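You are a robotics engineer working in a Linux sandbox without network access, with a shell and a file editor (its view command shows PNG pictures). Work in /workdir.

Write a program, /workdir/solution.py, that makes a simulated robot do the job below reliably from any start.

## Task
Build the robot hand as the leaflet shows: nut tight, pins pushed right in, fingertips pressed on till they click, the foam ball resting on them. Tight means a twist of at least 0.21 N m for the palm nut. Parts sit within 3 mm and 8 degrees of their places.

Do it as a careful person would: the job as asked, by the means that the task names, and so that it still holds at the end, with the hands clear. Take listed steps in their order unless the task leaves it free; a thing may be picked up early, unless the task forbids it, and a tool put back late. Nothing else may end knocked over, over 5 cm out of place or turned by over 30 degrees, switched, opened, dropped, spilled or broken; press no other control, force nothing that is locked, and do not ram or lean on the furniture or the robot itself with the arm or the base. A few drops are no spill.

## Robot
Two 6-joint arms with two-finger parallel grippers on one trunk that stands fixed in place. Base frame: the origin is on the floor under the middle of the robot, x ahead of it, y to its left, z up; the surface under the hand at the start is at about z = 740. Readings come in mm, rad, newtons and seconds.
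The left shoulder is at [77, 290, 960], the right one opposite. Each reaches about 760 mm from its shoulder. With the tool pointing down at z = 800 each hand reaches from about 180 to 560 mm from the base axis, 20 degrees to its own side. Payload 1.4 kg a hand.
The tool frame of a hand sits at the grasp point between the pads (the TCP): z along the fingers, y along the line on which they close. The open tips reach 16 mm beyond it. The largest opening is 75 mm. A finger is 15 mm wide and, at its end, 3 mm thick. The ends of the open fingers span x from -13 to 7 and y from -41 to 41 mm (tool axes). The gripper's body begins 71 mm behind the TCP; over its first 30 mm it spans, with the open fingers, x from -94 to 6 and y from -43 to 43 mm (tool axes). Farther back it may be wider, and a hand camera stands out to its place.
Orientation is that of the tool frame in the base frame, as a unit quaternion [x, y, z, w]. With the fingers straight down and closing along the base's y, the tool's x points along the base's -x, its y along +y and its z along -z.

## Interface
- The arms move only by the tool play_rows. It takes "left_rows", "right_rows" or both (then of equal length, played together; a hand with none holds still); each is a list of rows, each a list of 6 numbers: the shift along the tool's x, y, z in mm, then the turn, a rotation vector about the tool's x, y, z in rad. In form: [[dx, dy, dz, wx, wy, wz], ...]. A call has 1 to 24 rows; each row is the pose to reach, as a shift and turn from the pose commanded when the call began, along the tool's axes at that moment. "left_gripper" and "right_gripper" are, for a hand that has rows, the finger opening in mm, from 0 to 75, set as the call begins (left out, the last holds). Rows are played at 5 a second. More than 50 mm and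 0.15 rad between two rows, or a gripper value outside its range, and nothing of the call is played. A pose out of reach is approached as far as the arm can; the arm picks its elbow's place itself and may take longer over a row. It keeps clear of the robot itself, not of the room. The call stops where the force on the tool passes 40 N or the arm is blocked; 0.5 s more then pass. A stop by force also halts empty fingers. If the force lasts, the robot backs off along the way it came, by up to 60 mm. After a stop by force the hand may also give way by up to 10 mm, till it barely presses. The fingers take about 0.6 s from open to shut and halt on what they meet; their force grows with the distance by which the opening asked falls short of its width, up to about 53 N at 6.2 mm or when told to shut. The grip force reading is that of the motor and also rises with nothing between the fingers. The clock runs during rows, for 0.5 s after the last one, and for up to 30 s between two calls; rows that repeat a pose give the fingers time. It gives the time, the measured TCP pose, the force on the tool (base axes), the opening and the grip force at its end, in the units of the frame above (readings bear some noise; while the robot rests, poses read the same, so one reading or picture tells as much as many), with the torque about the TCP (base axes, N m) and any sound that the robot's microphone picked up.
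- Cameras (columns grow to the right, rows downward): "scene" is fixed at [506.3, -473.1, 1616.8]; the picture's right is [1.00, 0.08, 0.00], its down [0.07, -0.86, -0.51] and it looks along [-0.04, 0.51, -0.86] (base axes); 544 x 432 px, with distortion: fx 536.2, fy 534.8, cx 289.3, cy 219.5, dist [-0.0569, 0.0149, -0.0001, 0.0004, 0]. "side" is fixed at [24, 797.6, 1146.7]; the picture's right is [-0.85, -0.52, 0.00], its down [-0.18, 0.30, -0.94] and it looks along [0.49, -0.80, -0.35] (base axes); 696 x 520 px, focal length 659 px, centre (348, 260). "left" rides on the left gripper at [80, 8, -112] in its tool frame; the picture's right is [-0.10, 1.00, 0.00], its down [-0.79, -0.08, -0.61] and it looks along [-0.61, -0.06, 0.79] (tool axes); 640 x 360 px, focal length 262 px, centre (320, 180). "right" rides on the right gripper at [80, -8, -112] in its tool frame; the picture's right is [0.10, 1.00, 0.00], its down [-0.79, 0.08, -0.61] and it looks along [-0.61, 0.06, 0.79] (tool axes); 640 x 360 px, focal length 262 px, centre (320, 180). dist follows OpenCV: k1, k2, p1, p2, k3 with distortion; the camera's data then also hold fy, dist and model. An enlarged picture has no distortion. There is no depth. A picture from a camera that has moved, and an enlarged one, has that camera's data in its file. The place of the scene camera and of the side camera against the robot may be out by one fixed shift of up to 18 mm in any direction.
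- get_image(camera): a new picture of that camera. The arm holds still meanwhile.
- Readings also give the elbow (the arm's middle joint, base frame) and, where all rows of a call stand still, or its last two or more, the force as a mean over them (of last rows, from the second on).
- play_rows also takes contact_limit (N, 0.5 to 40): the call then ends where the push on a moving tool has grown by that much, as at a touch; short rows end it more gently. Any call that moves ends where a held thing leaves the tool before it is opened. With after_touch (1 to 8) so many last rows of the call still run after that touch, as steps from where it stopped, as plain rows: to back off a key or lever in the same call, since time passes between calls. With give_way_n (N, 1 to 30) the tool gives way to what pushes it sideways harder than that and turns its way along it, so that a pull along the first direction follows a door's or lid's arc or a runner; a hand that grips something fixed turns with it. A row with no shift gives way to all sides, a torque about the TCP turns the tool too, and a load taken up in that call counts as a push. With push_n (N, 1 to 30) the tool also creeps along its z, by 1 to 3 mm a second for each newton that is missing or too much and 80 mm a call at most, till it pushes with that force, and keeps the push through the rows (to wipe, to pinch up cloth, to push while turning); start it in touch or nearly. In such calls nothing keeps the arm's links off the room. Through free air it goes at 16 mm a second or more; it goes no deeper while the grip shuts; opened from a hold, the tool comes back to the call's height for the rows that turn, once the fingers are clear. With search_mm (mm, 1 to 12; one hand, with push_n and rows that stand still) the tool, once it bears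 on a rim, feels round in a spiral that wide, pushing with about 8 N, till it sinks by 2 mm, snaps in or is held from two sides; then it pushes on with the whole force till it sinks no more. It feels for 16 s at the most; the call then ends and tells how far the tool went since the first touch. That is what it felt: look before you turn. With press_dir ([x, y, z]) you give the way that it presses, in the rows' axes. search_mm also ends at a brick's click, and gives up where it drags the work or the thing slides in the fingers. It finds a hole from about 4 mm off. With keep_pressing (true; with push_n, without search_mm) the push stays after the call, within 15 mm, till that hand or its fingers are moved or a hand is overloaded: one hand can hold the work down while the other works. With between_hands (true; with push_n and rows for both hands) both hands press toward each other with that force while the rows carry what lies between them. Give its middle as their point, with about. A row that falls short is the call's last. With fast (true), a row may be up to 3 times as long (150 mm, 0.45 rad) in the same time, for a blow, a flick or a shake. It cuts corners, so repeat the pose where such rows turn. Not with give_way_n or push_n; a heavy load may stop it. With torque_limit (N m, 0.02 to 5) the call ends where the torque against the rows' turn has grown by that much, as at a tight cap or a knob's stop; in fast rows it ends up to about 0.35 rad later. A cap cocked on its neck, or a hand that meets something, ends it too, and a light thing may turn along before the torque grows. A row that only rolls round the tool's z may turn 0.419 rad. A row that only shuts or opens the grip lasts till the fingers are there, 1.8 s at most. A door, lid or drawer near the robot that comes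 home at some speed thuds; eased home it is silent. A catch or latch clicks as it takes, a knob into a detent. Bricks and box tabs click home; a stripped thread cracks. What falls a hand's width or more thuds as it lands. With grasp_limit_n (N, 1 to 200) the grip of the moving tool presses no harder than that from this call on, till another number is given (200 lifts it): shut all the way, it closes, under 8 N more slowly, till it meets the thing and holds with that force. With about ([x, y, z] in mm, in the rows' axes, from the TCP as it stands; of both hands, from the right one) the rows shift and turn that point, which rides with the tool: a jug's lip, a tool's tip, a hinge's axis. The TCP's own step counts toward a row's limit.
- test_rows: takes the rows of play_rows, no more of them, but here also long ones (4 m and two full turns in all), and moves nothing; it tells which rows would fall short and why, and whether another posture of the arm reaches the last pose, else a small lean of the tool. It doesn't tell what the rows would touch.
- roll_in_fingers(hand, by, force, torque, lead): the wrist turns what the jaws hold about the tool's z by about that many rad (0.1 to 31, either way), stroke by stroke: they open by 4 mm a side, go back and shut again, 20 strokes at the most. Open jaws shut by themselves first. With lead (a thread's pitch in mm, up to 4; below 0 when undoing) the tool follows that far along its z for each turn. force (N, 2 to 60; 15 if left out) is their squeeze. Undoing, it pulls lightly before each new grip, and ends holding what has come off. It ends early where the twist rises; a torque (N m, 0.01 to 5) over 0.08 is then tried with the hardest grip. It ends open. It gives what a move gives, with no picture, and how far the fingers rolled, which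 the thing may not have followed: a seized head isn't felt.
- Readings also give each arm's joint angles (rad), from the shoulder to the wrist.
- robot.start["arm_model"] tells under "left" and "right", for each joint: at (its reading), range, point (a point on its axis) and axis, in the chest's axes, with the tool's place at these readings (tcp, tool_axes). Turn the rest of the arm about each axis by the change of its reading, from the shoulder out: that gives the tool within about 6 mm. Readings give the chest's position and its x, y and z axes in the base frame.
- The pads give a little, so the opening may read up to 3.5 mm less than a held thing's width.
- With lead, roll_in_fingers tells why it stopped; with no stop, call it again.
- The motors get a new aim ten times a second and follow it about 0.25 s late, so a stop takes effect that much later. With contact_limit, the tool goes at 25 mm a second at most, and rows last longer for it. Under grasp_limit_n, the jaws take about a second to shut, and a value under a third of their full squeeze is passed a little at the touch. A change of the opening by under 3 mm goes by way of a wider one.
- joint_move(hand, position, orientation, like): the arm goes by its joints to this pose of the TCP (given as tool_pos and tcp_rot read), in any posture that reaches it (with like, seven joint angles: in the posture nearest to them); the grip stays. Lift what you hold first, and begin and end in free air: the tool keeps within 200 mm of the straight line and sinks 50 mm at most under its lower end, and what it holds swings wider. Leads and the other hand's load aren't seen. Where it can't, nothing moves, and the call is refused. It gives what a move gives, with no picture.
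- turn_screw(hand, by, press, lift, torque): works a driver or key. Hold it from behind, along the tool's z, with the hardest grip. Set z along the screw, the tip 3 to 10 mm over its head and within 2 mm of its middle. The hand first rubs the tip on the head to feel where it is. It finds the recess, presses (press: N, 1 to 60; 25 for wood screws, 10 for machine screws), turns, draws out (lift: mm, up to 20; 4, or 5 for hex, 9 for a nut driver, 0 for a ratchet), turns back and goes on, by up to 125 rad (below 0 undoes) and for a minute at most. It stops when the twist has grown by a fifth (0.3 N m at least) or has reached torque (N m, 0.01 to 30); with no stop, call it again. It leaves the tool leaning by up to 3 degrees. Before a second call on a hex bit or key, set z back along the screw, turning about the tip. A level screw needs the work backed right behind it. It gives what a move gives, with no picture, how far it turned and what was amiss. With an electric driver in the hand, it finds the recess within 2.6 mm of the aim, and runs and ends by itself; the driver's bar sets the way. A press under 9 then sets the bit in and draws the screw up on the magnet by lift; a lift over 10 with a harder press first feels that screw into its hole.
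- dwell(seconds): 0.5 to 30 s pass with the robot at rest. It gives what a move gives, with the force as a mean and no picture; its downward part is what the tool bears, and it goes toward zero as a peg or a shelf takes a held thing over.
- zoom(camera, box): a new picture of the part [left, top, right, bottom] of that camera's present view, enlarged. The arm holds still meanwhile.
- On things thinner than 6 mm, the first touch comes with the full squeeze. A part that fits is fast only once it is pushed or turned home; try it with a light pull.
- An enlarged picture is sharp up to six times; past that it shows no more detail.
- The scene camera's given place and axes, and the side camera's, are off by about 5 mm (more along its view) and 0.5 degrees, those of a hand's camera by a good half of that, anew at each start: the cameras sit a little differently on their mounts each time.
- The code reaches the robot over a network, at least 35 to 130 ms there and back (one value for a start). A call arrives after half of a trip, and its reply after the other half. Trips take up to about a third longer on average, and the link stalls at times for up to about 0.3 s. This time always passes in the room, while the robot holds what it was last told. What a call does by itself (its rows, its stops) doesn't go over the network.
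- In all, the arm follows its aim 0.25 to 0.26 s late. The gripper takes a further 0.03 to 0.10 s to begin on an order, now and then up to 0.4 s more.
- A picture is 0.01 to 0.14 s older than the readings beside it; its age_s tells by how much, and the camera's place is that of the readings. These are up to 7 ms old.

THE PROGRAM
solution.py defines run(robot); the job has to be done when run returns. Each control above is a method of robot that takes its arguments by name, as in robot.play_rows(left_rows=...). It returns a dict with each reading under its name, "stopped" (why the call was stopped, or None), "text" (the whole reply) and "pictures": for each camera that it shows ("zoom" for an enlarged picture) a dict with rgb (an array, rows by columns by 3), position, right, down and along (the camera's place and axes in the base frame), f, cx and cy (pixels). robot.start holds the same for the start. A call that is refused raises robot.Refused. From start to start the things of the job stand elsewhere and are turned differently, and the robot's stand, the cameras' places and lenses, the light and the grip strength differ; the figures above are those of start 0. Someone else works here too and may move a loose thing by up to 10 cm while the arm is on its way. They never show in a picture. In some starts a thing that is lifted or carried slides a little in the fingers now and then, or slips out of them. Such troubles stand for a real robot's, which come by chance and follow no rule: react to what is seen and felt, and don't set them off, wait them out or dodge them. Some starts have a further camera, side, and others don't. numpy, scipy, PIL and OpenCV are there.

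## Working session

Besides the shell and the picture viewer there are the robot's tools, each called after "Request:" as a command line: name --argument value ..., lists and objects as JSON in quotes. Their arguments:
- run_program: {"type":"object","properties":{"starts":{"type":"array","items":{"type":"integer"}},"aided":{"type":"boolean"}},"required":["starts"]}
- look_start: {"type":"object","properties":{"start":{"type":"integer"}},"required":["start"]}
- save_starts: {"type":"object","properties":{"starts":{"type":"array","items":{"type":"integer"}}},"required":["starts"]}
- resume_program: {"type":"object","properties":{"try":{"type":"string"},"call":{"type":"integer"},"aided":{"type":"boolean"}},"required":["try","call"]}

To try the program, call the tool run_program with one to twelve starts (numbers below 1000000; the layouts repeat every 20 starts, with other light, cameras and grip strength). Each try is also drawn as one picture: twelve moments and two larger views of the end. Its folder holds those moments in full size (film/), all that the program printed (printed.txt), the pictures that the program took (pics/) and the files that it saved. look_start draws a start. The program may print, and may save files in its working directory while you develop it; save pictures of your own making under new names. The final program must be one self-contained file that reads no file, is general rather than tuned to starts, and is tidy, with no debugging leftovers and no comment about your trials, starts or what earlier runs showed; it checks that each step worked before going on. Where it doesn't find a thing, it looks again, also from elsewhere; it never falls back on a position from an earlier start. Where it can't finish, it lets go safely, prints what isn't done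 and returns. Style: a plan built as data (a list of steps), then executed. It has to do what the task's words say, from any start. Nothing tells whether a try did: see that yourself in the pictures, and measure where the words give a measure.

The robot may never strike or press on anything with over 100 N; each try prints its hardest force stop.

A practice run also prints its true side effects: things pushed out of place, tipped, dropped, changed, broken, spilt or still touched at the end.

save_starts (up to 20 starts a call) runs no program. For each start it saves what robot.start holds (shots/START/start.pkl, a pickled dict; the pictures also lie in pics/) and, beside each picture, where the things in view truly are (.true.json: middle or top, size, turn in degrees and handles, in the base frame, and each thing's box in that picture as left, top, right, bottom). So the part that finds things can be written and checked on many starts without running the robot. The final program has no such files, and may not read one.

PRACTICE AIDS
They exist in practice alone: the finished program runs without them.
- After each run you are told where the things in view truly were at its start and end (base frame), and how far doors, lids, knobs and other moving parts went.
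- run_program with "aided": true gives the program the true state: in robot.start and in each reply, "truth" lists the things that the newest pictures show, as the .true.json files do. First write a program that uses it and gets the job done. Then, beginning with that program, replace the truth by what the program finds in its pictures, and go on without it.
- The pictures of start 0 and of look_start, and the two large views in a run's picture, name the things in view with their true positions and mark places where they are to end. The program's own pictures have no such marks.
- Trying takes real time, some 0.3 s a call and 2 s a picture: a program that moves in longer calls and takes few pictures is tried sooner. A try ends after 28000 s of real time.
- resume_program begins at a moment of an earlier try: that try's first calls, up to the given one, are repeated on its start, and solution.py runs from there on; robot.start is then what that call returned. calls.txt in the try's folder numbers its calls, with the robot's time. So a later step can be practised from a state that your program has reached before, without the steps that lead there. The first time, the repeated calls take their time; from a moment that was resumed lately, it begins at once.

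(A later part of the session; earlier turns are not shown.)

```bash
cd /workdir && cat src/f_*.py src/g_*.py src/h_*.py
```

```text
# ---------------------------------------------------------------- finding parts anywhere in a picture

CELL = 3.0
GRID = np.moveaxis(np.mgrid[140:950:CELL, -600:750:CELL], 0, -1)


def shadow(view, shape, T=EYE, swell=0.0):
    """The pixels that a shape covers, with a rim of swell mm."""
    mask = np.zeros(view.rgb.shape[:2], np.uint8)
    for _, points in shape.solids:
        hull = cv2.convexHull(np.int32(np.clip(view.project(carry(T, points)), -2e4, 2e4).round()))
        cv2.fillConvexPoly(mask, hull, 1)
        if swell:
            cv2.polylines(mask, [hull], True, 1, int(np.clip(2 * swell * view.scale(carry(T, points[0])), 1, 99)))
    return mask > 0


def from_above(view, mask, z):
    """A mask of pixels as it falls on the cells of a level plane."""
    pixels = view.project(np.dstack([GRID, np.full(GRID.shape[:2], z)]))
    return sample(np.float32(mask), pixels) * view.holds(pixels)


def spots(view, kind, z, count=12):
    """The places on a level where patches of a part's colours and size stand out from the table."""
    inner = from_above(view, np.isin(view.colours, list(kind.colours)), z)
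    outer = from_above(view, np.isin(view.colours, (GREEN, WOOD, KNOWN)), z)
    size = min(kind.radius, 1.3 * np.sqrt(len(kind.skin))) / CELL
    strength = cv2.GaussianBlur(inner, (0, 0), 0.45 * size) * cv2.GaussianBlur(outer, (0, 0), 1.3 * size) ** 2
    for _ in range(count):
        cell = np.unravel_index(strength.argmax(), strength.shape)
        if strength[cell] < 0.02:
            return
        yield np.r_[GRID[cell], z]
        strength[np.linalg.norm(GRID - GRID[cell], axis=2) < size * CELL] = 0


def likeness(view, kind, T):
    """How well the colours in and round a part's outline agree with this pose."""
    body, seen = shadow(view, kind.shape, T), view.colours != KNOWN
    for cover in holders(kind, T):
        seen &= ~shadow(view, cover)
    inside, rim = view.colours[body & seen], view.colours[shadow(view, kind.shape, T, 6) & ~body & seen]
    if len(inside) <= 0.3 * body.sum() or not len(rim) or not view.holds(view.project(carry(T, kind.middle))):
        return 0.0
    coloured = min(1, *(np.mean(inside == colour) / least for colour, least in kind.colours.items() if least))
    filled = min(1, np.mean(inside != GREEN) / (1 - kind.gloss))
    return coloured * filled ** 2 * np.sqrt(1 - np.isin(rim, list(kind.colours)).mean())


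def holders(kind, T):
    """The rack's holder, for a finger that stands in one."""
    return [Shape().add(HOLDER, T)] if kind is FINGER and T[2, 2] > 0.9 and T[2, 3] < TABLE + 20 else []


def find(view, kind, rests, screens=(), height=2.0):
    """The best match in all of a picture for a part that rests in one of these ways."""
    best = Fit(EYE, None)
    for rest in rests:
        for place in spots(view, kind, TABLE + carry(rest, kind.middle)[2]):
            near = view.crop(place, 1.5 * kind.radius + 8)
            grain = max(0.5 + kind.radius / 60, 0.8 / view.scale(place))
            poses = slide(near, kind.shape, kind.resting(rest, place, 8 * DEG), screens, 5 + 0.5 * kind.radius, grain, True)
            ranks = [likeness(near, kind, T) * 0.985 ** k for k, T in enumerate(poses)]
            for T in (poses[k] for k in np.argsort(ranks)[:-4:-1] if ranks[k] > max(0.25, best.score)):
                prior = Fit(T, doubt(T, shift(*place), (10, 10, height), (height / 3, height / 3, 10)))
                fit = refine([(near, [*screens, *holders(kind, T)])], kind.shape, prior, reach=3 * grain)
                fit.score *= likeness(near, kind, fit.T)
                best = max(best, fit, key=lambda f: f.score)
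    return best


# ---------------------------------------------------------------- reach, room and routes

FAR = 30.0


def room(arm, shape, T, cloud):
    """The free space, up to FAR, between a cloud of balls and the arm with this shape at its tool."""
    local, points = carry(inv(T), cloud[:, :3]), shape.points()
    pad = FAR + cloud[:, 3:]
    near = ((local > points.min(0) - pad) & (local < points.max(0) + pad)).all(1)
    free = (shape.distance(local[near]) - cloud[near, 3]).min() if near.any() else FAR
    high = cloud[cloud[:, 2] > TABLE + 90]
    links = arm.chain.links(arm.rough_joints(T))
    elbow, knuckle = (carry(links[j], arm.chain.points[j]) for j in (2, 3))
    along = np.clip((high[:, :3] - knuckle) @ unit(elbow - knuckle), 0, arm.chain.fore)
    beside = np.linalg.norm(high[:, :3] - knuckle - np.outer(along, unit(elbow - knuckle)), axis=1) - high[:, 3]
    above = carry(T, points[points[:, 2] < -40])[:, 2].min() - TABLE
    return min(FAR, free, above, beside.min(initial=np.inf) - 45)


@dataclass
class Hold:
    """An arm that has a part, at one of its like poses, in a grasp."""
    arm: Arm
    grasp: Grasp
    T: np.ndarray
    opening: float
    hover: float
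    cost: float


def efforts(ways, poses, out):
    """How awkward each (arm, grasp) is with a part at each pose, coming and going along out."""
    table = []
    for arm, grasp in ways:
        tools = poses @ grasp.tool
        q = arm.rough_joints(tools)
        tools[..., :3, 3] += out
        slack = np.minimum(arm.chain.slack(q), arm.slack(tools))
        bend = ((q - (arm.chain.low + arm.chain.high) / 2)[..., 4:] ** 2) @ (0.2, 0.03)
        square = np.abs((tools[..., :3, 1] * unit(out)).sum(-1)) < 0.2
        cost = grasp.cost / 2 + 8 * np.maximum(0.25 - slack, 0) ** 2 + bend
        table.append(np.where(square & (slack > 0.03), cost, np.inf))
    return np.array(table)


class Site:
    """The holds on a part at any of some poses, for each (arm, grasp)."""

    def __init__(self, ways, poses, out, cloud):
        self.ways, self.poses, self.out, self.cloud = ways, poses, out, cloud
        self.efforts, self.known = efforts(ways, poses, out), {}

    def best(self, way):
        """The best hold of a way that leaves room, or None."""
        if way not in self.known:
            self.known[way] = None
            for k in np.argsort(self.efforts[way]):
                if self.efforts[way, k] < self.cost(way):
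                    self._try(way, k)
        return self.known[way]

    def cost(self, way):
        return self.best(way).cost if self.best(way) else np.inf

    def choice(self):
        return self.best(min(range(len(self.ways)), key=self.cost))

    def _try(self, way, k):
        arm, grasp = self.ways[way]
        for play, penalty in ((20, 0), (9, 0.15)):
            shape, free = gripper(grasp.width + play), FAR
            for share in (0, 0.25, 0.55, 1):
                if free > 1:
                    free = min(free, room(arm, shape, shift(*self.out * share) @ self.poses[k] @ grasp.tool, self.cloud))
            cost = self.efforts[way, k] + penalty + 0.03 * max(7 - free, 0) ** 2
            if free > 1 and cost < self.cost(way):
                self.known[way] = Hold(arm, grasp, self.poses[k], grasp.width + play, self.out[2], cost)
            if free > 5:
                break


def transfer(source, target):
    """The least cost of taking a part from one site to another in one grasp, and the two holds."""
    bounds = source.efforts.min(1) + target.efforts.min(1)
    found = np.inf, None, None
    for way in np.argsort(bounds):
        if bounds[way] < found[0] and source.best(way) and source.cost(way) + target.cost(way) < found[0]:
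            found = source.cost(way) + target.cost(way), source.best(way), target.best(way)
    return found


def relay(source, target, stops):
    """The like for a way over one of the stops, where the grasp or the arm changes; gives the first leg."""
    between = efforts(source.ways, stops, source.out).min(2)
    bounds = sum((between.T + [site.cost(way) for way in range(len(site.ways))]).min(1) for site in (source, target))
    found = np.inf, None, None
    for tries, k in enumerate(np.argsort(bounds)[:60]):
        if bounds[k] + 0.02 * tries >= found[0]:
            break
        stop = Site(source.ways, stops[k], source.out, source.cloud)
        first, take, leave = transfer(source, stop)
        if first + transfer(stop, target)[0] < found[0]:
            found = first + transfer(stop, target)[0], take, leave
    return found


def paced(arm, stops, step):
    """Rows of joint angles through the stops, gentle at both ends."""
    fine = np.vstack([np.linspace(a, b, 8, endpoint=False) for a, b in zip(stops, stops[1:])] + [stops[-1]])
    poses = [arm.chain.forward(q) for q in fine]
    marks = np.cumsum([0] + [max(np.divide(gap(a, b), (step, 0.14))) + 1e-6 for a, b in zip(poses, poses[1:])])
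    speeds = np.r_[0.4, 0.8, np.ones(max(0, int(marks[-1] - 1.5))), 0.8, 0.4, 0.1]
    wanted = np.cumsum(speeds) / speeds.sum() * marks[-1]
    return np.array([np.interp(wanted, marks, angles) for angles in fine.T]).T


def route(arm, goal, shape, cloud, step=36.0):
    """A path of joint angles to goal that keeps clear: straight, or higher and nearer to the arm's foot."""
    ends = [arm.goal, goal]
    end_room = [room(arm, shape, T, cloud) for T in ends]

    def raised(T, rise, draw):
        inward = np.r_[unit(arm.chain.foot - T[:2, 3]), 0]
        moved = shift(*inward * min(draw, max(np.linalg.norm(arm.chain.foot - T[:2, 3]) - 250, 0)) + EZ * rise) @ T
        leaning = spun(moved, moved[:3, 3], np.cross(EZ, inward), range(0, 70, 4))
        return next((M for M in leaning if arm.slack(M) > min(0, arm.slack(T) - 0.01)), T)

    def shortfall(T):
        wanted = min(20, *(free - 1.5 + 0.1 * gap(T, end)[0] for free, end in zip(end_room, ends)))
        return max(0.0, wanted - room(arm, shape, T, cloud))

    top = max(T[2, 3] for T in ends)
    detours = sorted(product((0, 40, 80, 130, 190), (0, -60, 70, 150)), key=lambda d: np.abs(d).sum())
    tried = []
    for rise, draw in detours:
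        sides = [[raised(T, share * (top + rise - T[2, 3]), drawn) for share, drawn in ((0.7, 0), (1, draw))] for T in ends]
        stops = [arm.joints(T) for T in (ends[0], *sides[0], *sides[1][::-1], goal)]
        lack = max(shortfall(arm.true(q)) for q in paced(arm, stops, 18.0))
        tried.append((lack, stops))
        if lack == 0:
            break
    lack, stops = min(tried, key=lambda pair: pair[0])
    if lack > 14:
        raise Setback(f"no clear way for the {arm.side} arm")
    return paced(arm, stops, step)


# ---------------------------------------------------------------- what lies on the table

GOOD, FOUND = 0.45, 0.33


@dataclass(eq=False)
class Part:
    kind: Kind
    T: np.ndarray
    built: bool = False

    @property
    def centre(self):
        return carry(self.T, self.kind.middle)


def joined(parts):
    """One shape of several parts, in the frame of the first."""
    shape = Shape()
    for part in parts:
        shape.add(part.kind.shape, inv(parts[0].T) @ part.T)
    return shape


def balls(centres, radius):
    return np.c_[centres, np.full(len(centres), float(radius))]


def inland(mask):
    """How far each cell lies inside a mask."""
    return CELL * cv2.distanceTransform(np.uint8(mask), cv2.DIST_L2, 5)


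def largest(mask):
    labels = cv2.connectedComponents(np.uint8(mask))[1]
    return mask & (labels == np.bincount(labels[mask], minlength=1).argmax())


class Bench:
    """Keeps the places of the parts, of the free table and of the things round them."""

    def __init__(self, arms):
        self.parts, self.margin = [], np.zeros(GRID.shape[:2])
        feet = np.array([arm.chain.points[0] for arm in arms])
        self.board = feet.mean(0) + (80, 0, -15)
        board = self.board + corners((-80, -30), np.arange(-380, 381, 20), (-30, -85))
        self.fixtures = np.vstack([balls(board, 30), *(balls(feet + EZ * rise, 56) for rise in (10, 60, 110))])

    def sort(self, kind, built=False):
        return [p for p in self.parts if p.kind is kind and p.built == built]

    def missing(self, kind):
        return kind.count - sum(p.kind is kind for p in self.parts)

    @property
    def base(self):
        return self.sort(BASE, built=True)[0]

    @property
    def built(self):
        return [p for p in self.parts if p.built]

    @property
    def body(self):
        """The wrist base and the parts that sit on it without play."""
        return [p for kind in (BASE, MOTOR, PLATE, NUT, PIN) for p in self.sort(kind, built=True)]

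    def extent(self):
        """The middle and the radius of what is built."""
        top = joined([self.base, *self.built]).points()[:, 2].max()
        return carry(self.base.T, EZ * 0.45 * top), np.hypot(55, 0.45 * top)

    def move(self, part, T):
        """Gives a part a new pose; what is built together moves together."""
        change = from_row(to_row(T @ inv(part.T)))
        for other in self.built if part.built else [part]:
            other.T = change @ other.T

    def cloud(self, *without):
        skins = [balls(carry(p.T, p.kind.skin), 0 if p.built else 2) for p in self.parts if p not in without]
        return np.vstack([self.fixtures, *skins])

    def screens(self, view, centre, radius, *without):
        """The shapes of the parts that may stand before a ball of this radius."""
        sight = unit(view.T[:3, 3] - centre)
        found = []
        for part in self.parts:
            apart = part.centre - centre - max((part.centre - centre) @ sight, 0) * sight
            if np.linalg.norm(apart) < radius + part.kind.radius:
                found += holders(part.kind, part.T)
                if part not in without:
                    found.append(Shape().add(part.kind.shape, part.T, 1.5 if part.kind is FINGER and part.built else 0))
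        return found

    def measure(self, arm, view, parts, prior, reach=2.5, guesses=None):
        """Fits some parts as one body to a view from a hand; gives the pose of the first."""
        shape = joined(parts)
        points = carry(prior.T, shape.points())
        radius = np.linalg.norm(points - points.mean(0), axis=1).max()
        screens = [*self.screens(view, points.mean(0), radius, *parts), Shape().add(jaws(arm.width), arm.T)]
        fits = [refine([(view, screens)], shape, prior)]
        if reach > 2.5:
            grain = 0.5 + radius / 100
            starts = slide(view, shape, guesses or [prior.T], screens, reach, grain, level=parts[0] is not arm.held)
            fits += [refine([(view, screens)], shape, prior, start, 3 * grain) for start in starts[:2]]
        return max(fits, key=lambda fit: fit.score - 0.003 * gap(fit.T, prior.T)[0])

    def discover(self, view, kinds, tumbled=False):
        """Looks all over a view for the parts that are missing; tells whether all are found."""
        for part in self.parts:
            view.colours[shadow(view, part.kind.shape, part.T, 3)] = KNOWN
        for kind in kinds:
            while self.missing(kind):
                screens = [Shape().add(p.kind.shape, p.T) for p in self.parts if p.kind.radius > 24]
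                fit = find(view, kind, kind.rests if tumbled else kind.rests[:1], screens)
                if fit.score < FOUND:
                    break
                view.colours[shadow(view, kind.shape, fit.T, 1)] = KNOWN
                part = Part(kind, fit.T, kind is BASE)
                if all(np.linalg.norm(p.centre - part.centre) > 15 for p in self.sort(kind)):
                    self.parts.append(part)
        return not any(map(self.missing, kinds))

    def rediscover(self, view):
        """Looks all over a view for what is built."""
        whole = replace(BASE, shape=joined([self.base, *(p for p in self.built if p.kind is not BASE)]), fold=1, gloss=0.25)
        fit = find(view, whole, whole.rests)
        if fit.score > FOUND:
            self.move(self.base, fit.T)
        return fit.score > FOUND

    def chart(self, view):
        """Maps the free table, the leaflet that leans back on it and the yellow bin."""
        for part in self.parts:
            view.colours[shadow(view, part.kind.shape, part.T, 4)] = DARK if part.kind in (FINGER, BALL) else GREEN

        def patches(colour, size):
            cells = np.uint8(from_above(view, view.colours == colour, TABLE) > 0.5)
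            cells = cv2.morphologyEx(cells, cv2.MORPH_CLOSE, np.ones((size, size)))
            return cv2.morphologyEx(cells, cv2.MORPH_OPEN, np.ones((size + 4, size + 4))) > 0

        free = largest(patches(GREEN, 3))
        top = cv2.fillConvexPoly(np.uint8(free), cv2.convexHull(cv2.findNonZero(np.uint8(free))), 1)
        covered = (inland(top) > 15) & ~free
        leaflet = largest(patches(LIGHT, 9) & covered) * np.minimum(1.9 * inland(~free), 340)
        columns = np.dstack([GRID, np.maximum(leaflet, patches(BRASS, 9) * 130)])[::4, ::4].reshape(-1, 3)
        stacks = [(x, y, TABLE + z) for x, y, high in columns for z in np.arange(high, max(high - 50, 0), -14)]
        self.fixtures = np.vstack([self.fixtures, balls(np.reshape(stacks, (-1, 3)), 7)])
        self.margin = inland(free)

    def free_places(self, radius, cloud):
        """Places on the table with this much room round them."""
        places = GRID[::7, ::7][self.margin[::7, ::7] > radius]
        return places[(cdist(places, cloud[::3, :2]) - cloud[::3, 3]).min(1) > radius]
```

```bash
cd /workdir && cat src/i_*.py
```

```text
# ---------------------------------------------------------------- getting about and looking

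LOOKS = ((0, 0, 0), (0, 85, 0), (30, 50, 25), (40, 0, 0), (30, -50, -25), (0, -85, 0), (-25, 0, 0))
LOOKOUTS = ((330, 100), (330, 400), (550, 400), (550, 100))


class Scout:
    """Takes the arms through free air, one at a time, and finds things with the cameras."""

    def __init__(self, robot):
        self.robot, self.arms = robot, [Arm(robot, side) for side in ("left", "right")]
        self.bench, self.out = Bench(self.arms), list(self.arms)
        self.scene = camera_pose(robot.start["pictures"]["scene"])

    def travel(self, arm, T, opening=None):
        for other in self.arms:
            if other is not arm:
                self.park(other)
        self.out = [arm]
        self.fly(arm, T, opening)

    def fly(self, arm, T, opening=None):
        shape = gripper(max(arm.width, opening or 0))
        if arm.held:
            shape.add(arm.held.kind.shape, arm.grip.T)
        arm.sweep(route(arm, T, shape, self.bench.cloud(arm.held)), None if arm.held else opening)
        if arm.held:
            arm.held.T = arm.T @ arm.grip.T

    def park(self, arm):
        if arm in self.out:
            aside = np.sign(arm.chain.foot[1]) * 80 * DEG
            self.fly(arm, standing(*arm.chain.foot, aside, TABLE + 290) @ shift(240) @ turn(-EY * 25 * DEG) @ DOWN)
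            self.out.remove(arm)

    def viewpoint(self, arm, centre, distance, pitch=0, roll=0, lean=0):
        """A pose from which the hand's camera sees a point past the jaws, leaning more if it is far."""
        cloud, sight = self.bench.cloud(arm.held), unit((0, -0.34, 1))
        for more in range(14):
            T = turn(EZ * heading(centre[:2] - arm.chain.foot)) @ turn(-EY * (pitch + 4 * more) * DEG)
            T = T @ turn(EX * lean * DEG) @ DOWN @ turn(EZ * roll * DEG)
            T = shift(*centre) @ T @ shift(*-carry(arm.camera, sight * (distance + 8 * more)))
            if arm.slack(T) > 0.03 and room(arm, gripper(75), T, cloud) >= FAR:
                return T
        return None

    def overview(self):
        for arm in self.arms:
            if not arm.held:
                self.park(arm)
        return View(mosaic(self.robot, "scene", 3), self.scene)

    def glances(self, stations):
        """Wide views from the hands, over each (arm, place) that can be reached."""
        for arm, place in stations:
            T = self.viewpoint(arm, np.r_[place[:2], TABLE], 400 if arm.held else 340)
            if T is not None:
                with suppress(Setback):
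                    self.travel(arm, T, 75)
                    view = View(mosaic(self.robot, arm.side, 2), arm.T @ arm.camera)
                    view.colours[shadow(view, jaws(arm.width), arm.T, 2)] = KNOWN
                    yield view

    def search(self, found, near=None):
        """Looks near a place, then from the scene camera, then from all round, till found(view) holds."""
        close = [(arm, near) for arm in self.out if near is not None]
        around = [(arm, (x, y * np.sign(arm.chain.foot[1]))) for arm in [a for a in self.arms if a.held] or self.arms
                  for x, y in LOOKOUTS]
        return any(map(found, self.glances(close))) or found(self.overview()) or any(map(found, self.glances(around)))

    def muster(self, kinds, near=None):
        """Makes sure that the places of all parts of these kinds are known."""
        if any(map(self.bench.missing, kinds)) and not self.search(lambda v: self.bench.discover(v, kinds, True), near):
            raise Setback("not to be found: " + ", ".join(k.name for k in kinds if self.bench.missing(k)))

    def calibrate(self, arm):
        """Learns an arm's errors by looking at the wrist base from several sides."""
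        base = self.bench.base
        arm.earlier, arm.sightings = arm.sightings or arm.earlier, []
        for distance, look in product((230, 300), LOOKS):
            known = len(arm.sightings + arm.earlier)
            T = self.viewpoint(arm, base.centre, distance + 50 * (known < 2), *look)
            if T is None or distance > 230 and len(arm.sightings) > 5:
                continue
            with suppress(Setback):
                self.travel(arm, T, 75)
                reach = (60, 40, 25)[min(known, 2)]
                view = arm.look(base.centre, 60 + reach)
                eye = view.T[:3, 3]
                for seen in slide(view, BASE.shape, [base.T], reach=reach, grain=2):
                    T = shift(*eye) @ swing(base.centre - eye, carry(seen, BASE.middle) - eye) @ shift(*-eye) @ base.T
                    fit = Fit(T, doubt(T, T, 15, 6))
                    fit = self.bench.measure(arm, view, [base], fit, 10, spun(T, T[:3, 3], T[:3, 2], (0, 4, -4, 8, -8)))
                    for _ in range(2):
                        fit = self.bench.measure(arm, view, [base], Fit(fit.T, doubt(T, T, 15, 6)))
                    if fit.score > GOOD:
                        arm.learn(base.T @ inv(fit.T) @ arm.T)
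        if len(arm.sightings) < 3:
            arm.sightings = []
            self.search(self.bench.rediscover)
            raise Setback(f"the {arm.side} hand does not see the wrist base")

    def locate(self, arm, reach):
        """Measures what is built, from where the hand is; if it has gone, seeks it. Gives the view."""
        bench, (centre, radius) = self.bench, self.bench.extent()
        view = arm.look(centre, radius + reach)
        level = standing(*centre[:2], heading(bench.base.T[:3, 0]))
        prior = Fit(level, doubt(level, shift(*centre), (reach / 2, reach / 2, 2), (0.5, 0.5, reach / 3)))
        guesses = spun(level, centre, EZ, np.linspace(-reach / 2, reach / 2, 5))
        fit = bench.measure(arm, view, bench.body, prior, reach, guesses)
        if fit.count > 25 and fit.score < GOOD - 0.05:
            raise Astray("the hand that is being built is not where it was", bench.base)
        bench.move(bench.base, fit.T)
        return view

    def sight(self, arm, part, known=None):
        """Measures a loose part where it rests, afresh or adding to an earlier fit."""
        level = shift(*part.centre)
        view = arm.look(part.centre, part.kind.radius + (6 if known else 22))
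        if known:
            fit = self.bench.measure(arm, view, [part], Fit(part.T, known.doubt + doubt(part.T, level, 0.5, 0.3)), 4)
        else:
            prior = Fit(part.T, doubt(part.T, level, (15, 15, 3), (1, 1, 10)))
            fit = self.bench.measure(arm, view, [part], prior, 22, spun(part.T, part.centre, EZ, (0, 5, -5)))
        if fit.score < GOOD:
            raise Astray(f"the {part.kind.name} is not where it was", part)
        part.T = fit.T
        return fit

    def inspect(self, arm, part, home):
        """Looks from where it shows best how far a part that was built in stands from home."""
        bench, kind = self.bench, part.kind
        centre, radius = bench.extent()

        def telling(T):
            view = View(arm.lens, T @ arm.camera)
            screens = [*bench.screens(view, part.centre, kind.radius, part), Shape().add(jaws(75), T)]
            return np.sum(Trace(view, kind.shape, home, screens).slopes(home)[:, 2] ** 2)

        poses = [self.viewpoint(arm, centre, 140 + 1.3 * radius, *look) for look in LOOKS]
        for T in sorted((T for T in poses if T is not None), key=telling)[:-4:-1]:
            self.travel(arm, T, 75)
            seat, part.built = inv(bench.base.T) @ home, False
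            try:
                view = self.locate(arm, 20)
            finally:
                part.T = home = bench.base.T @ seat
                part.built = True
            starts = [home @ shift(z=height) for height in np.arange(0, kind.depth + 3, 2)]
            fits = [bench.measure(arm, view, [part], Fit(T, doubt(T, T, (0.5, 0.5, 1.5), 2))) for T in starts]
            fit = max(fits, key=lambda f: f.score)
            if fit.score > GOOD:
                part.T = fit.T
                return (inv(home) @ fit.T)[2, 3]
        return np.inf


# ---------------------------------------------------------------- handling parts

DETOUR = 0.8
THREAD, PITCH, TIGHT = 8.0, 1.25, 0.3


def nearest_like(kind, T, near):
    """Of the poses of a part that look like T, the one that is turned least from near."""
    spin = heading((inv(T) @ near)[:3, 0])
    return T @ turn(EZ * (spin if kind.fold >= 6 else spin - wrap(spin, 2 * np.pi / kind.fold)))


class Handler(Scout):
    """Picks parts up, puts them down and puts them in their seats."""

    def __init__(self, robot):
        super().__init__(robot)
        self.way, self.shunned = None, []

    def ways(self, options):
        """Each (arm, grasp); those that went wrong in this step are liked less."""
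        return [(arm, replace(grasp, cost=grasp.cost + 0.6 * sum(a is arm and g.tool is grasp.tool for a, g in self.shunned)))
                for arm, grasp in product(self.arms, options)]

    def source(self, part, options=None):
        return Site(self.ways(options or part.kind.grasps), part.T @ part.kind.turns, EZ * part.kind.hover, self.bench.cloud(part))

    def unblock(self, part):
        """Gives the holds on a part, after putting aside a neighbour that leaves no room for any."""
        source = self.source(part)
        if source.choice() is None:
            for other in (p for p in self.bench.parts if p is not part and not p.built and p.kind is not FINGER):
                hold = Site(source.ways, source.poses, source.out, self.bench.cloud(part, other)).choice()
                if hold and self.source(other).choice():
                    self.put_aside(other, balls(carry(hold.T @ hold.grasp.tool, gripper(hold.opening).skin(12)), 2))
                    return self.source(part)
        return source

    def stops(self, part, cloud):
        """Poses in which a part could be put down nearby, each with its like poses."""
        kind, places = part.kind, self.bench.free_places(part.kind.radius + 22, cloud)
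        places = places[np.argsort(np.linalg.norm(places - (part.centre + self.bench.base.centre)[:2] / 2, axis=1))[:70]]
        if not len(places):
            raise Setback(f"no room to put the {kind.name} down")
        return np.array([T @ kind.turns for place in places for T in kind.resting(kind.rests[0], place, 30 * DEG)])

    def reach_for(self, part, hold):
        """Brings the open jaws round a part, measuring it on the way down."""
        arm, grasp = self.way = hold.arm, hold.grasp
        tool, fit = inv(part.T) @ hold.T @ grasp.tool, None
        self.travel(arm, shift(z=hold.hover) @ part.T @ tool, hold.opening)
        arm.retreat, arm.clear = arm.goal, hold.opening
        for height in (18, 0):
            if part.built and part.kind is not BASE:
                self.locate(arm, 6)
            else:
                fit = self.sight(arm, part, fit)
            arm.settle(shift(z=height) @ part.T @ tool, 3 if height else 1.2)
        arm.retreat = shift(z=hold.hover) @ arm.goal
        return tool

    def pick(self, part, hold):
        part.T = hold.T
        arm, tool = hold.arm, self.reach_for(part, hold)
        arm.set_jaws(0, part.kind.squeeze)
        if abs(arm.width + 1 - hold.grasp.width) > 3.5:
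            raise Setback(f"the jaws missed the {part.kind.name}")
        grip = inv(arm.T) @ part.T
        pinch = carry(grip @ tool, (0, 0, 9))
        grip = shift(pinch[0], 0, pinch[2]) @ swing((grip @ tool)[:3, 1], EY) @ shift(*-pinch) @ grip
        start, weight = arm.T[2, 3], wrench(EZ * part.kind.weight)
        if part.kind is BASE:
            arm.glide(arm.goal, rows=4, load=0.7 * weight)
            arm.load, arm.retreat = weight, None
        else:
            arm.glide(shift(z=16) @ arm.goal, 6, load=weight)
            if arm.T[2, 3] < start + 6:
                raise Setback(f"the {part.kind.name} does not come up")
        arm.held, arm.grip = part, Fit(grip, doubt(grip, shift(z=9), (0.7, 0.4, 0.7), 1))
        arm.back_off()

    def put_down(self, hold):
        arm = hold.arm
        self.travel(arm, shift(z=hold.hover) @ hold.T @ inv(arm.grip.T))
        self.check_grip(arm)
        tool, arm.retreat, arm.clear = hold.T @ inv(arm.grip.T), arm.goal, hold.opening
        arm.settle(shift(z=8) @ tool, 2)
        arm.glide(shift(z=-3) @ tool, 2.5, load=NO_LOAD)
        arm.held.T, arm.held = shift(*(arm.T - tool)[:2, 3]) @ hold.T, None
        arm.back_off()

    def put_aside(self, part, *reserved):
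        """Moves a part, held or lying, to a place that is free and not reserved."""
        in_hand = [(arm, Grasp(inv(arm.grip.T), arm.width + 1, 0)) for arm in self.arms if arm.held is part]
        source = None if in_hand else self.unblock(part)
        cloud = np.vstack([self.bench.cloud(part), *reserved])
        site = Site(in_hand or source.ways, self.stops(part, cloud).reshape(-1, 4, 4), EZ * part.kind.hover, cloud)
        take, leave = (None, site.choice()) if in_hand else transfer(source, site)[1:]
        if not leave:
            raise Setback(f"no way to put the {part.kind.name} aside")
        if take:
            self.pick(part, take)
        self.put_down(leave)

    def fetch(self, part, target):
        """Picks a part up in a grasp that suits target(), if need be by way of a stop on the table."""
        for _ in range(4):
            source, seat = self.unblock(part), target(part)
            cost, take, leave = transfer(source, seat)
            if cost > 1.5 and part.kind is not FINGER:
                detour, first, stop = relay(source, seat, self.stops(part, source.cloud))
                if detour + DETOUR < cost:
                    self.pick(part, first)
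                    self.put_down(stop)
                    continue
            if take:
                self.pick(part, take)
                return leave
        raise Setback(f"no grasp takes the {part.kind.name} to its place")

    def check_grip(self, arm):
        """Measures how the part sits between the jaws; it may have slid or turned there."""
        part = arm.held
        part.T = arm.T @ arm.grip.T
        view = arm.look(part.centre, part.kind.radius + 8)

        def measured(shifts, turns, *search):
            prior = Fit(part.T, arm.grip.doubt + doubt(arm.grip.T, shift(z=9), (shifts, 0.3, shifts), (0.5, turns, 0.5)))
            return self.bench.measure(arm, view, [part], prior, *search)

        best = measured(0.7, 1.5)
        if best.count < 25:
            return
        if best.score < 0.62:
            slid = measured(5, 15, 12, spun(part.T, carry(arm.T, 9 * EZ), arm.T[:3, 1], range(-24, 25, 6)))
            best = slid if slid.score > best.score + 0.1 else best
        if best.score < GOOD - 0.1:
            raise Setback(f"the {part.kind.name} does not sit right in the jaws")
        part.T, arm.grip = best.T, Fit(inv(arm.T) @ best.T, best.doubt)

    def aim(self, arm, host, seat):
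        """Measures the held part and its seat from close by; gives the part's pose at home."""
        self.check_grip(arm)
        part = arm.held
        mouth = carry(host.T @ seat @ shift(z=part.kind.depth / 2), part.kind.middle * (part.kind is not FINGER))
        view = arm.look(mouth, min(part.kind.radius + 25, 50))
        prior = Fit(host.T, doubt(host.T, shift(*mouth), 0.7, 0.3))
        if host.kind is FINGER:
            prior.doubt += doubt(host.T, host.T @ shift(z=14), 0.2, (1, 2, 0.5))
            fit = self.bench.measure(arm, view, [host], prior, 7)
        else:
            fit = self.bench.measure(arm, view, [host, *(p for p in self.bench.body if p is not host)], prior)
        return nearest_like(part.kind, (fit.T if fit.score > GOOD - 0.05 else host.T) @ seat, part.T)

    def press(self, arm, tool, out, aim, least):
        """Pushes the held part on by one stage, feeling round if it catches; tells whether it got there."""
        goal, across = shift(*out * aim) @ tool, swing(EZ, out)
        arm.glide(goal, 2, load=NO_LOAD)
        spiral = circle(1, 0, np.arange(20)) * 3.5 * np.sin(np.linspace(0, np.pi, 20))[:, None]
        for push, offsets in product(arm.held.kind.pushes, (np.zeros((2, 3)), spiral)):
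            arm.follow([shift(*offset) @ goal for offset in carry(across, offsets)], wrench(-out * push))
            beside, short = np.split((arm.T - tool)[:3, 3] @ across[:3, :3], [2])
            if short < least:
                return np.linalg.norm(beside) < 5
        return False

    def push_home(self, arm, tool, home):
        """The last push. Tells whether the part is seen at home or, if it is a fingertip, heard to snap on."""
        part, out = arm.held, home[:3, 2]
        if part.kind is TIP:
            for push in (6, 9, 12, 15, 18):
                arm.glide(tool, rows=2, load=wrench(-out * push))
                if "snap" in arm.heard or "click" in arm.heard:
                    arm.glide(tool, rows=2, load=wrench(-out * (push + 3)))
                    return True
            return False
        arm.glide(tool, rows=2, load=wrench(-out * part.kind.pushes[-1]))
        self.check_grip(arm)
        return (inv(home) @ part.T)[2, 3] < part.kind.stages[-1][1] + 1 and angle_between(part.T[:3, 2], out) < 10 * DEG

    def insert(self, hold, host, seat):
        """Brings the held part before its seat and pushes it in gently; gives the tool's pose at home."""
        arm, part = hold.arm, hold.arm.held
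        kind = part.kind
        self.travel(arm, hold.T @ shift(z=kind.depth + 30) @ inv(arm.grip.T))
        arm.retreat, arm.clear, arm.heard = arm.goal, hold.opening, ""
        for nudge in (0, 1.2, -1.2):
            self.check_grip(arm)
            self.locate(arm, 6)
            home = nearest_like(kind, host.T @ seat, part.T)
            arm.settle(home @ shift(z=kind.depth + 13) @ inv(arm.grip.T), 1.5, 8)
            home = self.aim(arm, host, seat)
            out = home[:3, 2]
            tool = shift(*nudge * np.cross(arm.T[:3, 1], out)) @ home @ inv(arm.grip.T)
            arm.settle(shift(*out * (kind.depth + 4)) @ tool, 0.8, 4)
            if all(self.press(arm, tool, out, *stage) for stage in kind.stages) and self.push_home(arm, tool, home):
                return tool
            arm.glide(shift(*out * (kind.depth + 25)) @ tool, 4, load=arm.burden())
        raise Setback(f"the {kind.name} does not go in")

    def screw(self, arm, nut, height):
        """Turns the nut down, stroke by stroke, till it takes a twist of TIGHT more than running free."""
        axis, tool = shift(*nut.T[:3, 3]), shift(z=-height) @ arm.goal

        def at(angle, rise):
            return shift(z=rise) @ axis @ turn(EZ * angle) @ inv(axis) @ tool

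        def twist():
            return arm.reply[f"{arm.side}_torque"][2]

        def end(way, angle=0.0):
            while arm.slack(at(angle + way, 4)) > 0.08 and room(arm, gripper(36), at(angle + way, 0), cloud) > 12:
                angle += way
            return angle

        cloud, idle = self.bench.cloud(*self.bench.built), []
        first, last = end(8 * DEG), end(-8 * DEG)
        for _ in range(int(1.6 * THREAD / PITCH * 2 * np.pi / max(first - last, 1)) + 2):
            middle = (first + last) / 2
            angle = heading((arm.T @ inv(at(middle, 0)))[:3, 0]) + middle
            arm.follow([at(a, height + 0.5) for a in np.linspace(angle, first, int(abs(first - angle) / 0.14) + 2)])
            arm.settle(arm.goal, 1.5)
            arm.set_jaws(0)
            stroke = np.linspace(first, last, int((first - last) / 0.14) + 2)
            heights = np.maximum(height - (first - stroke) * PITCH / (2 * np.pi), 0)
            arm.follow([at(a, h) for a, h in zip(stroke, heights)], wrench(-EZ * 2), torque_limit=0.2)
            height, free = heights[-1], np.median(idle or [0.05])
            if arm.reply["stopped"] or twist() > free + 0.1:
                for _ in range(12):
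                    if twist() > free + TIGHT:
                        return
                    further = axis @ turn(-EZ * 3 * DEG) @ inv(axis) @ arm.goal
                    if arm.slack(further) > 0.02:
                        arm.follow([further] * 2)
            else:
                idle.append(twist())
            arm.follow([arm.T], NO_LOAD)
            arm.set_jaws(36)
        raise Setback("the nut does not get tight")
```

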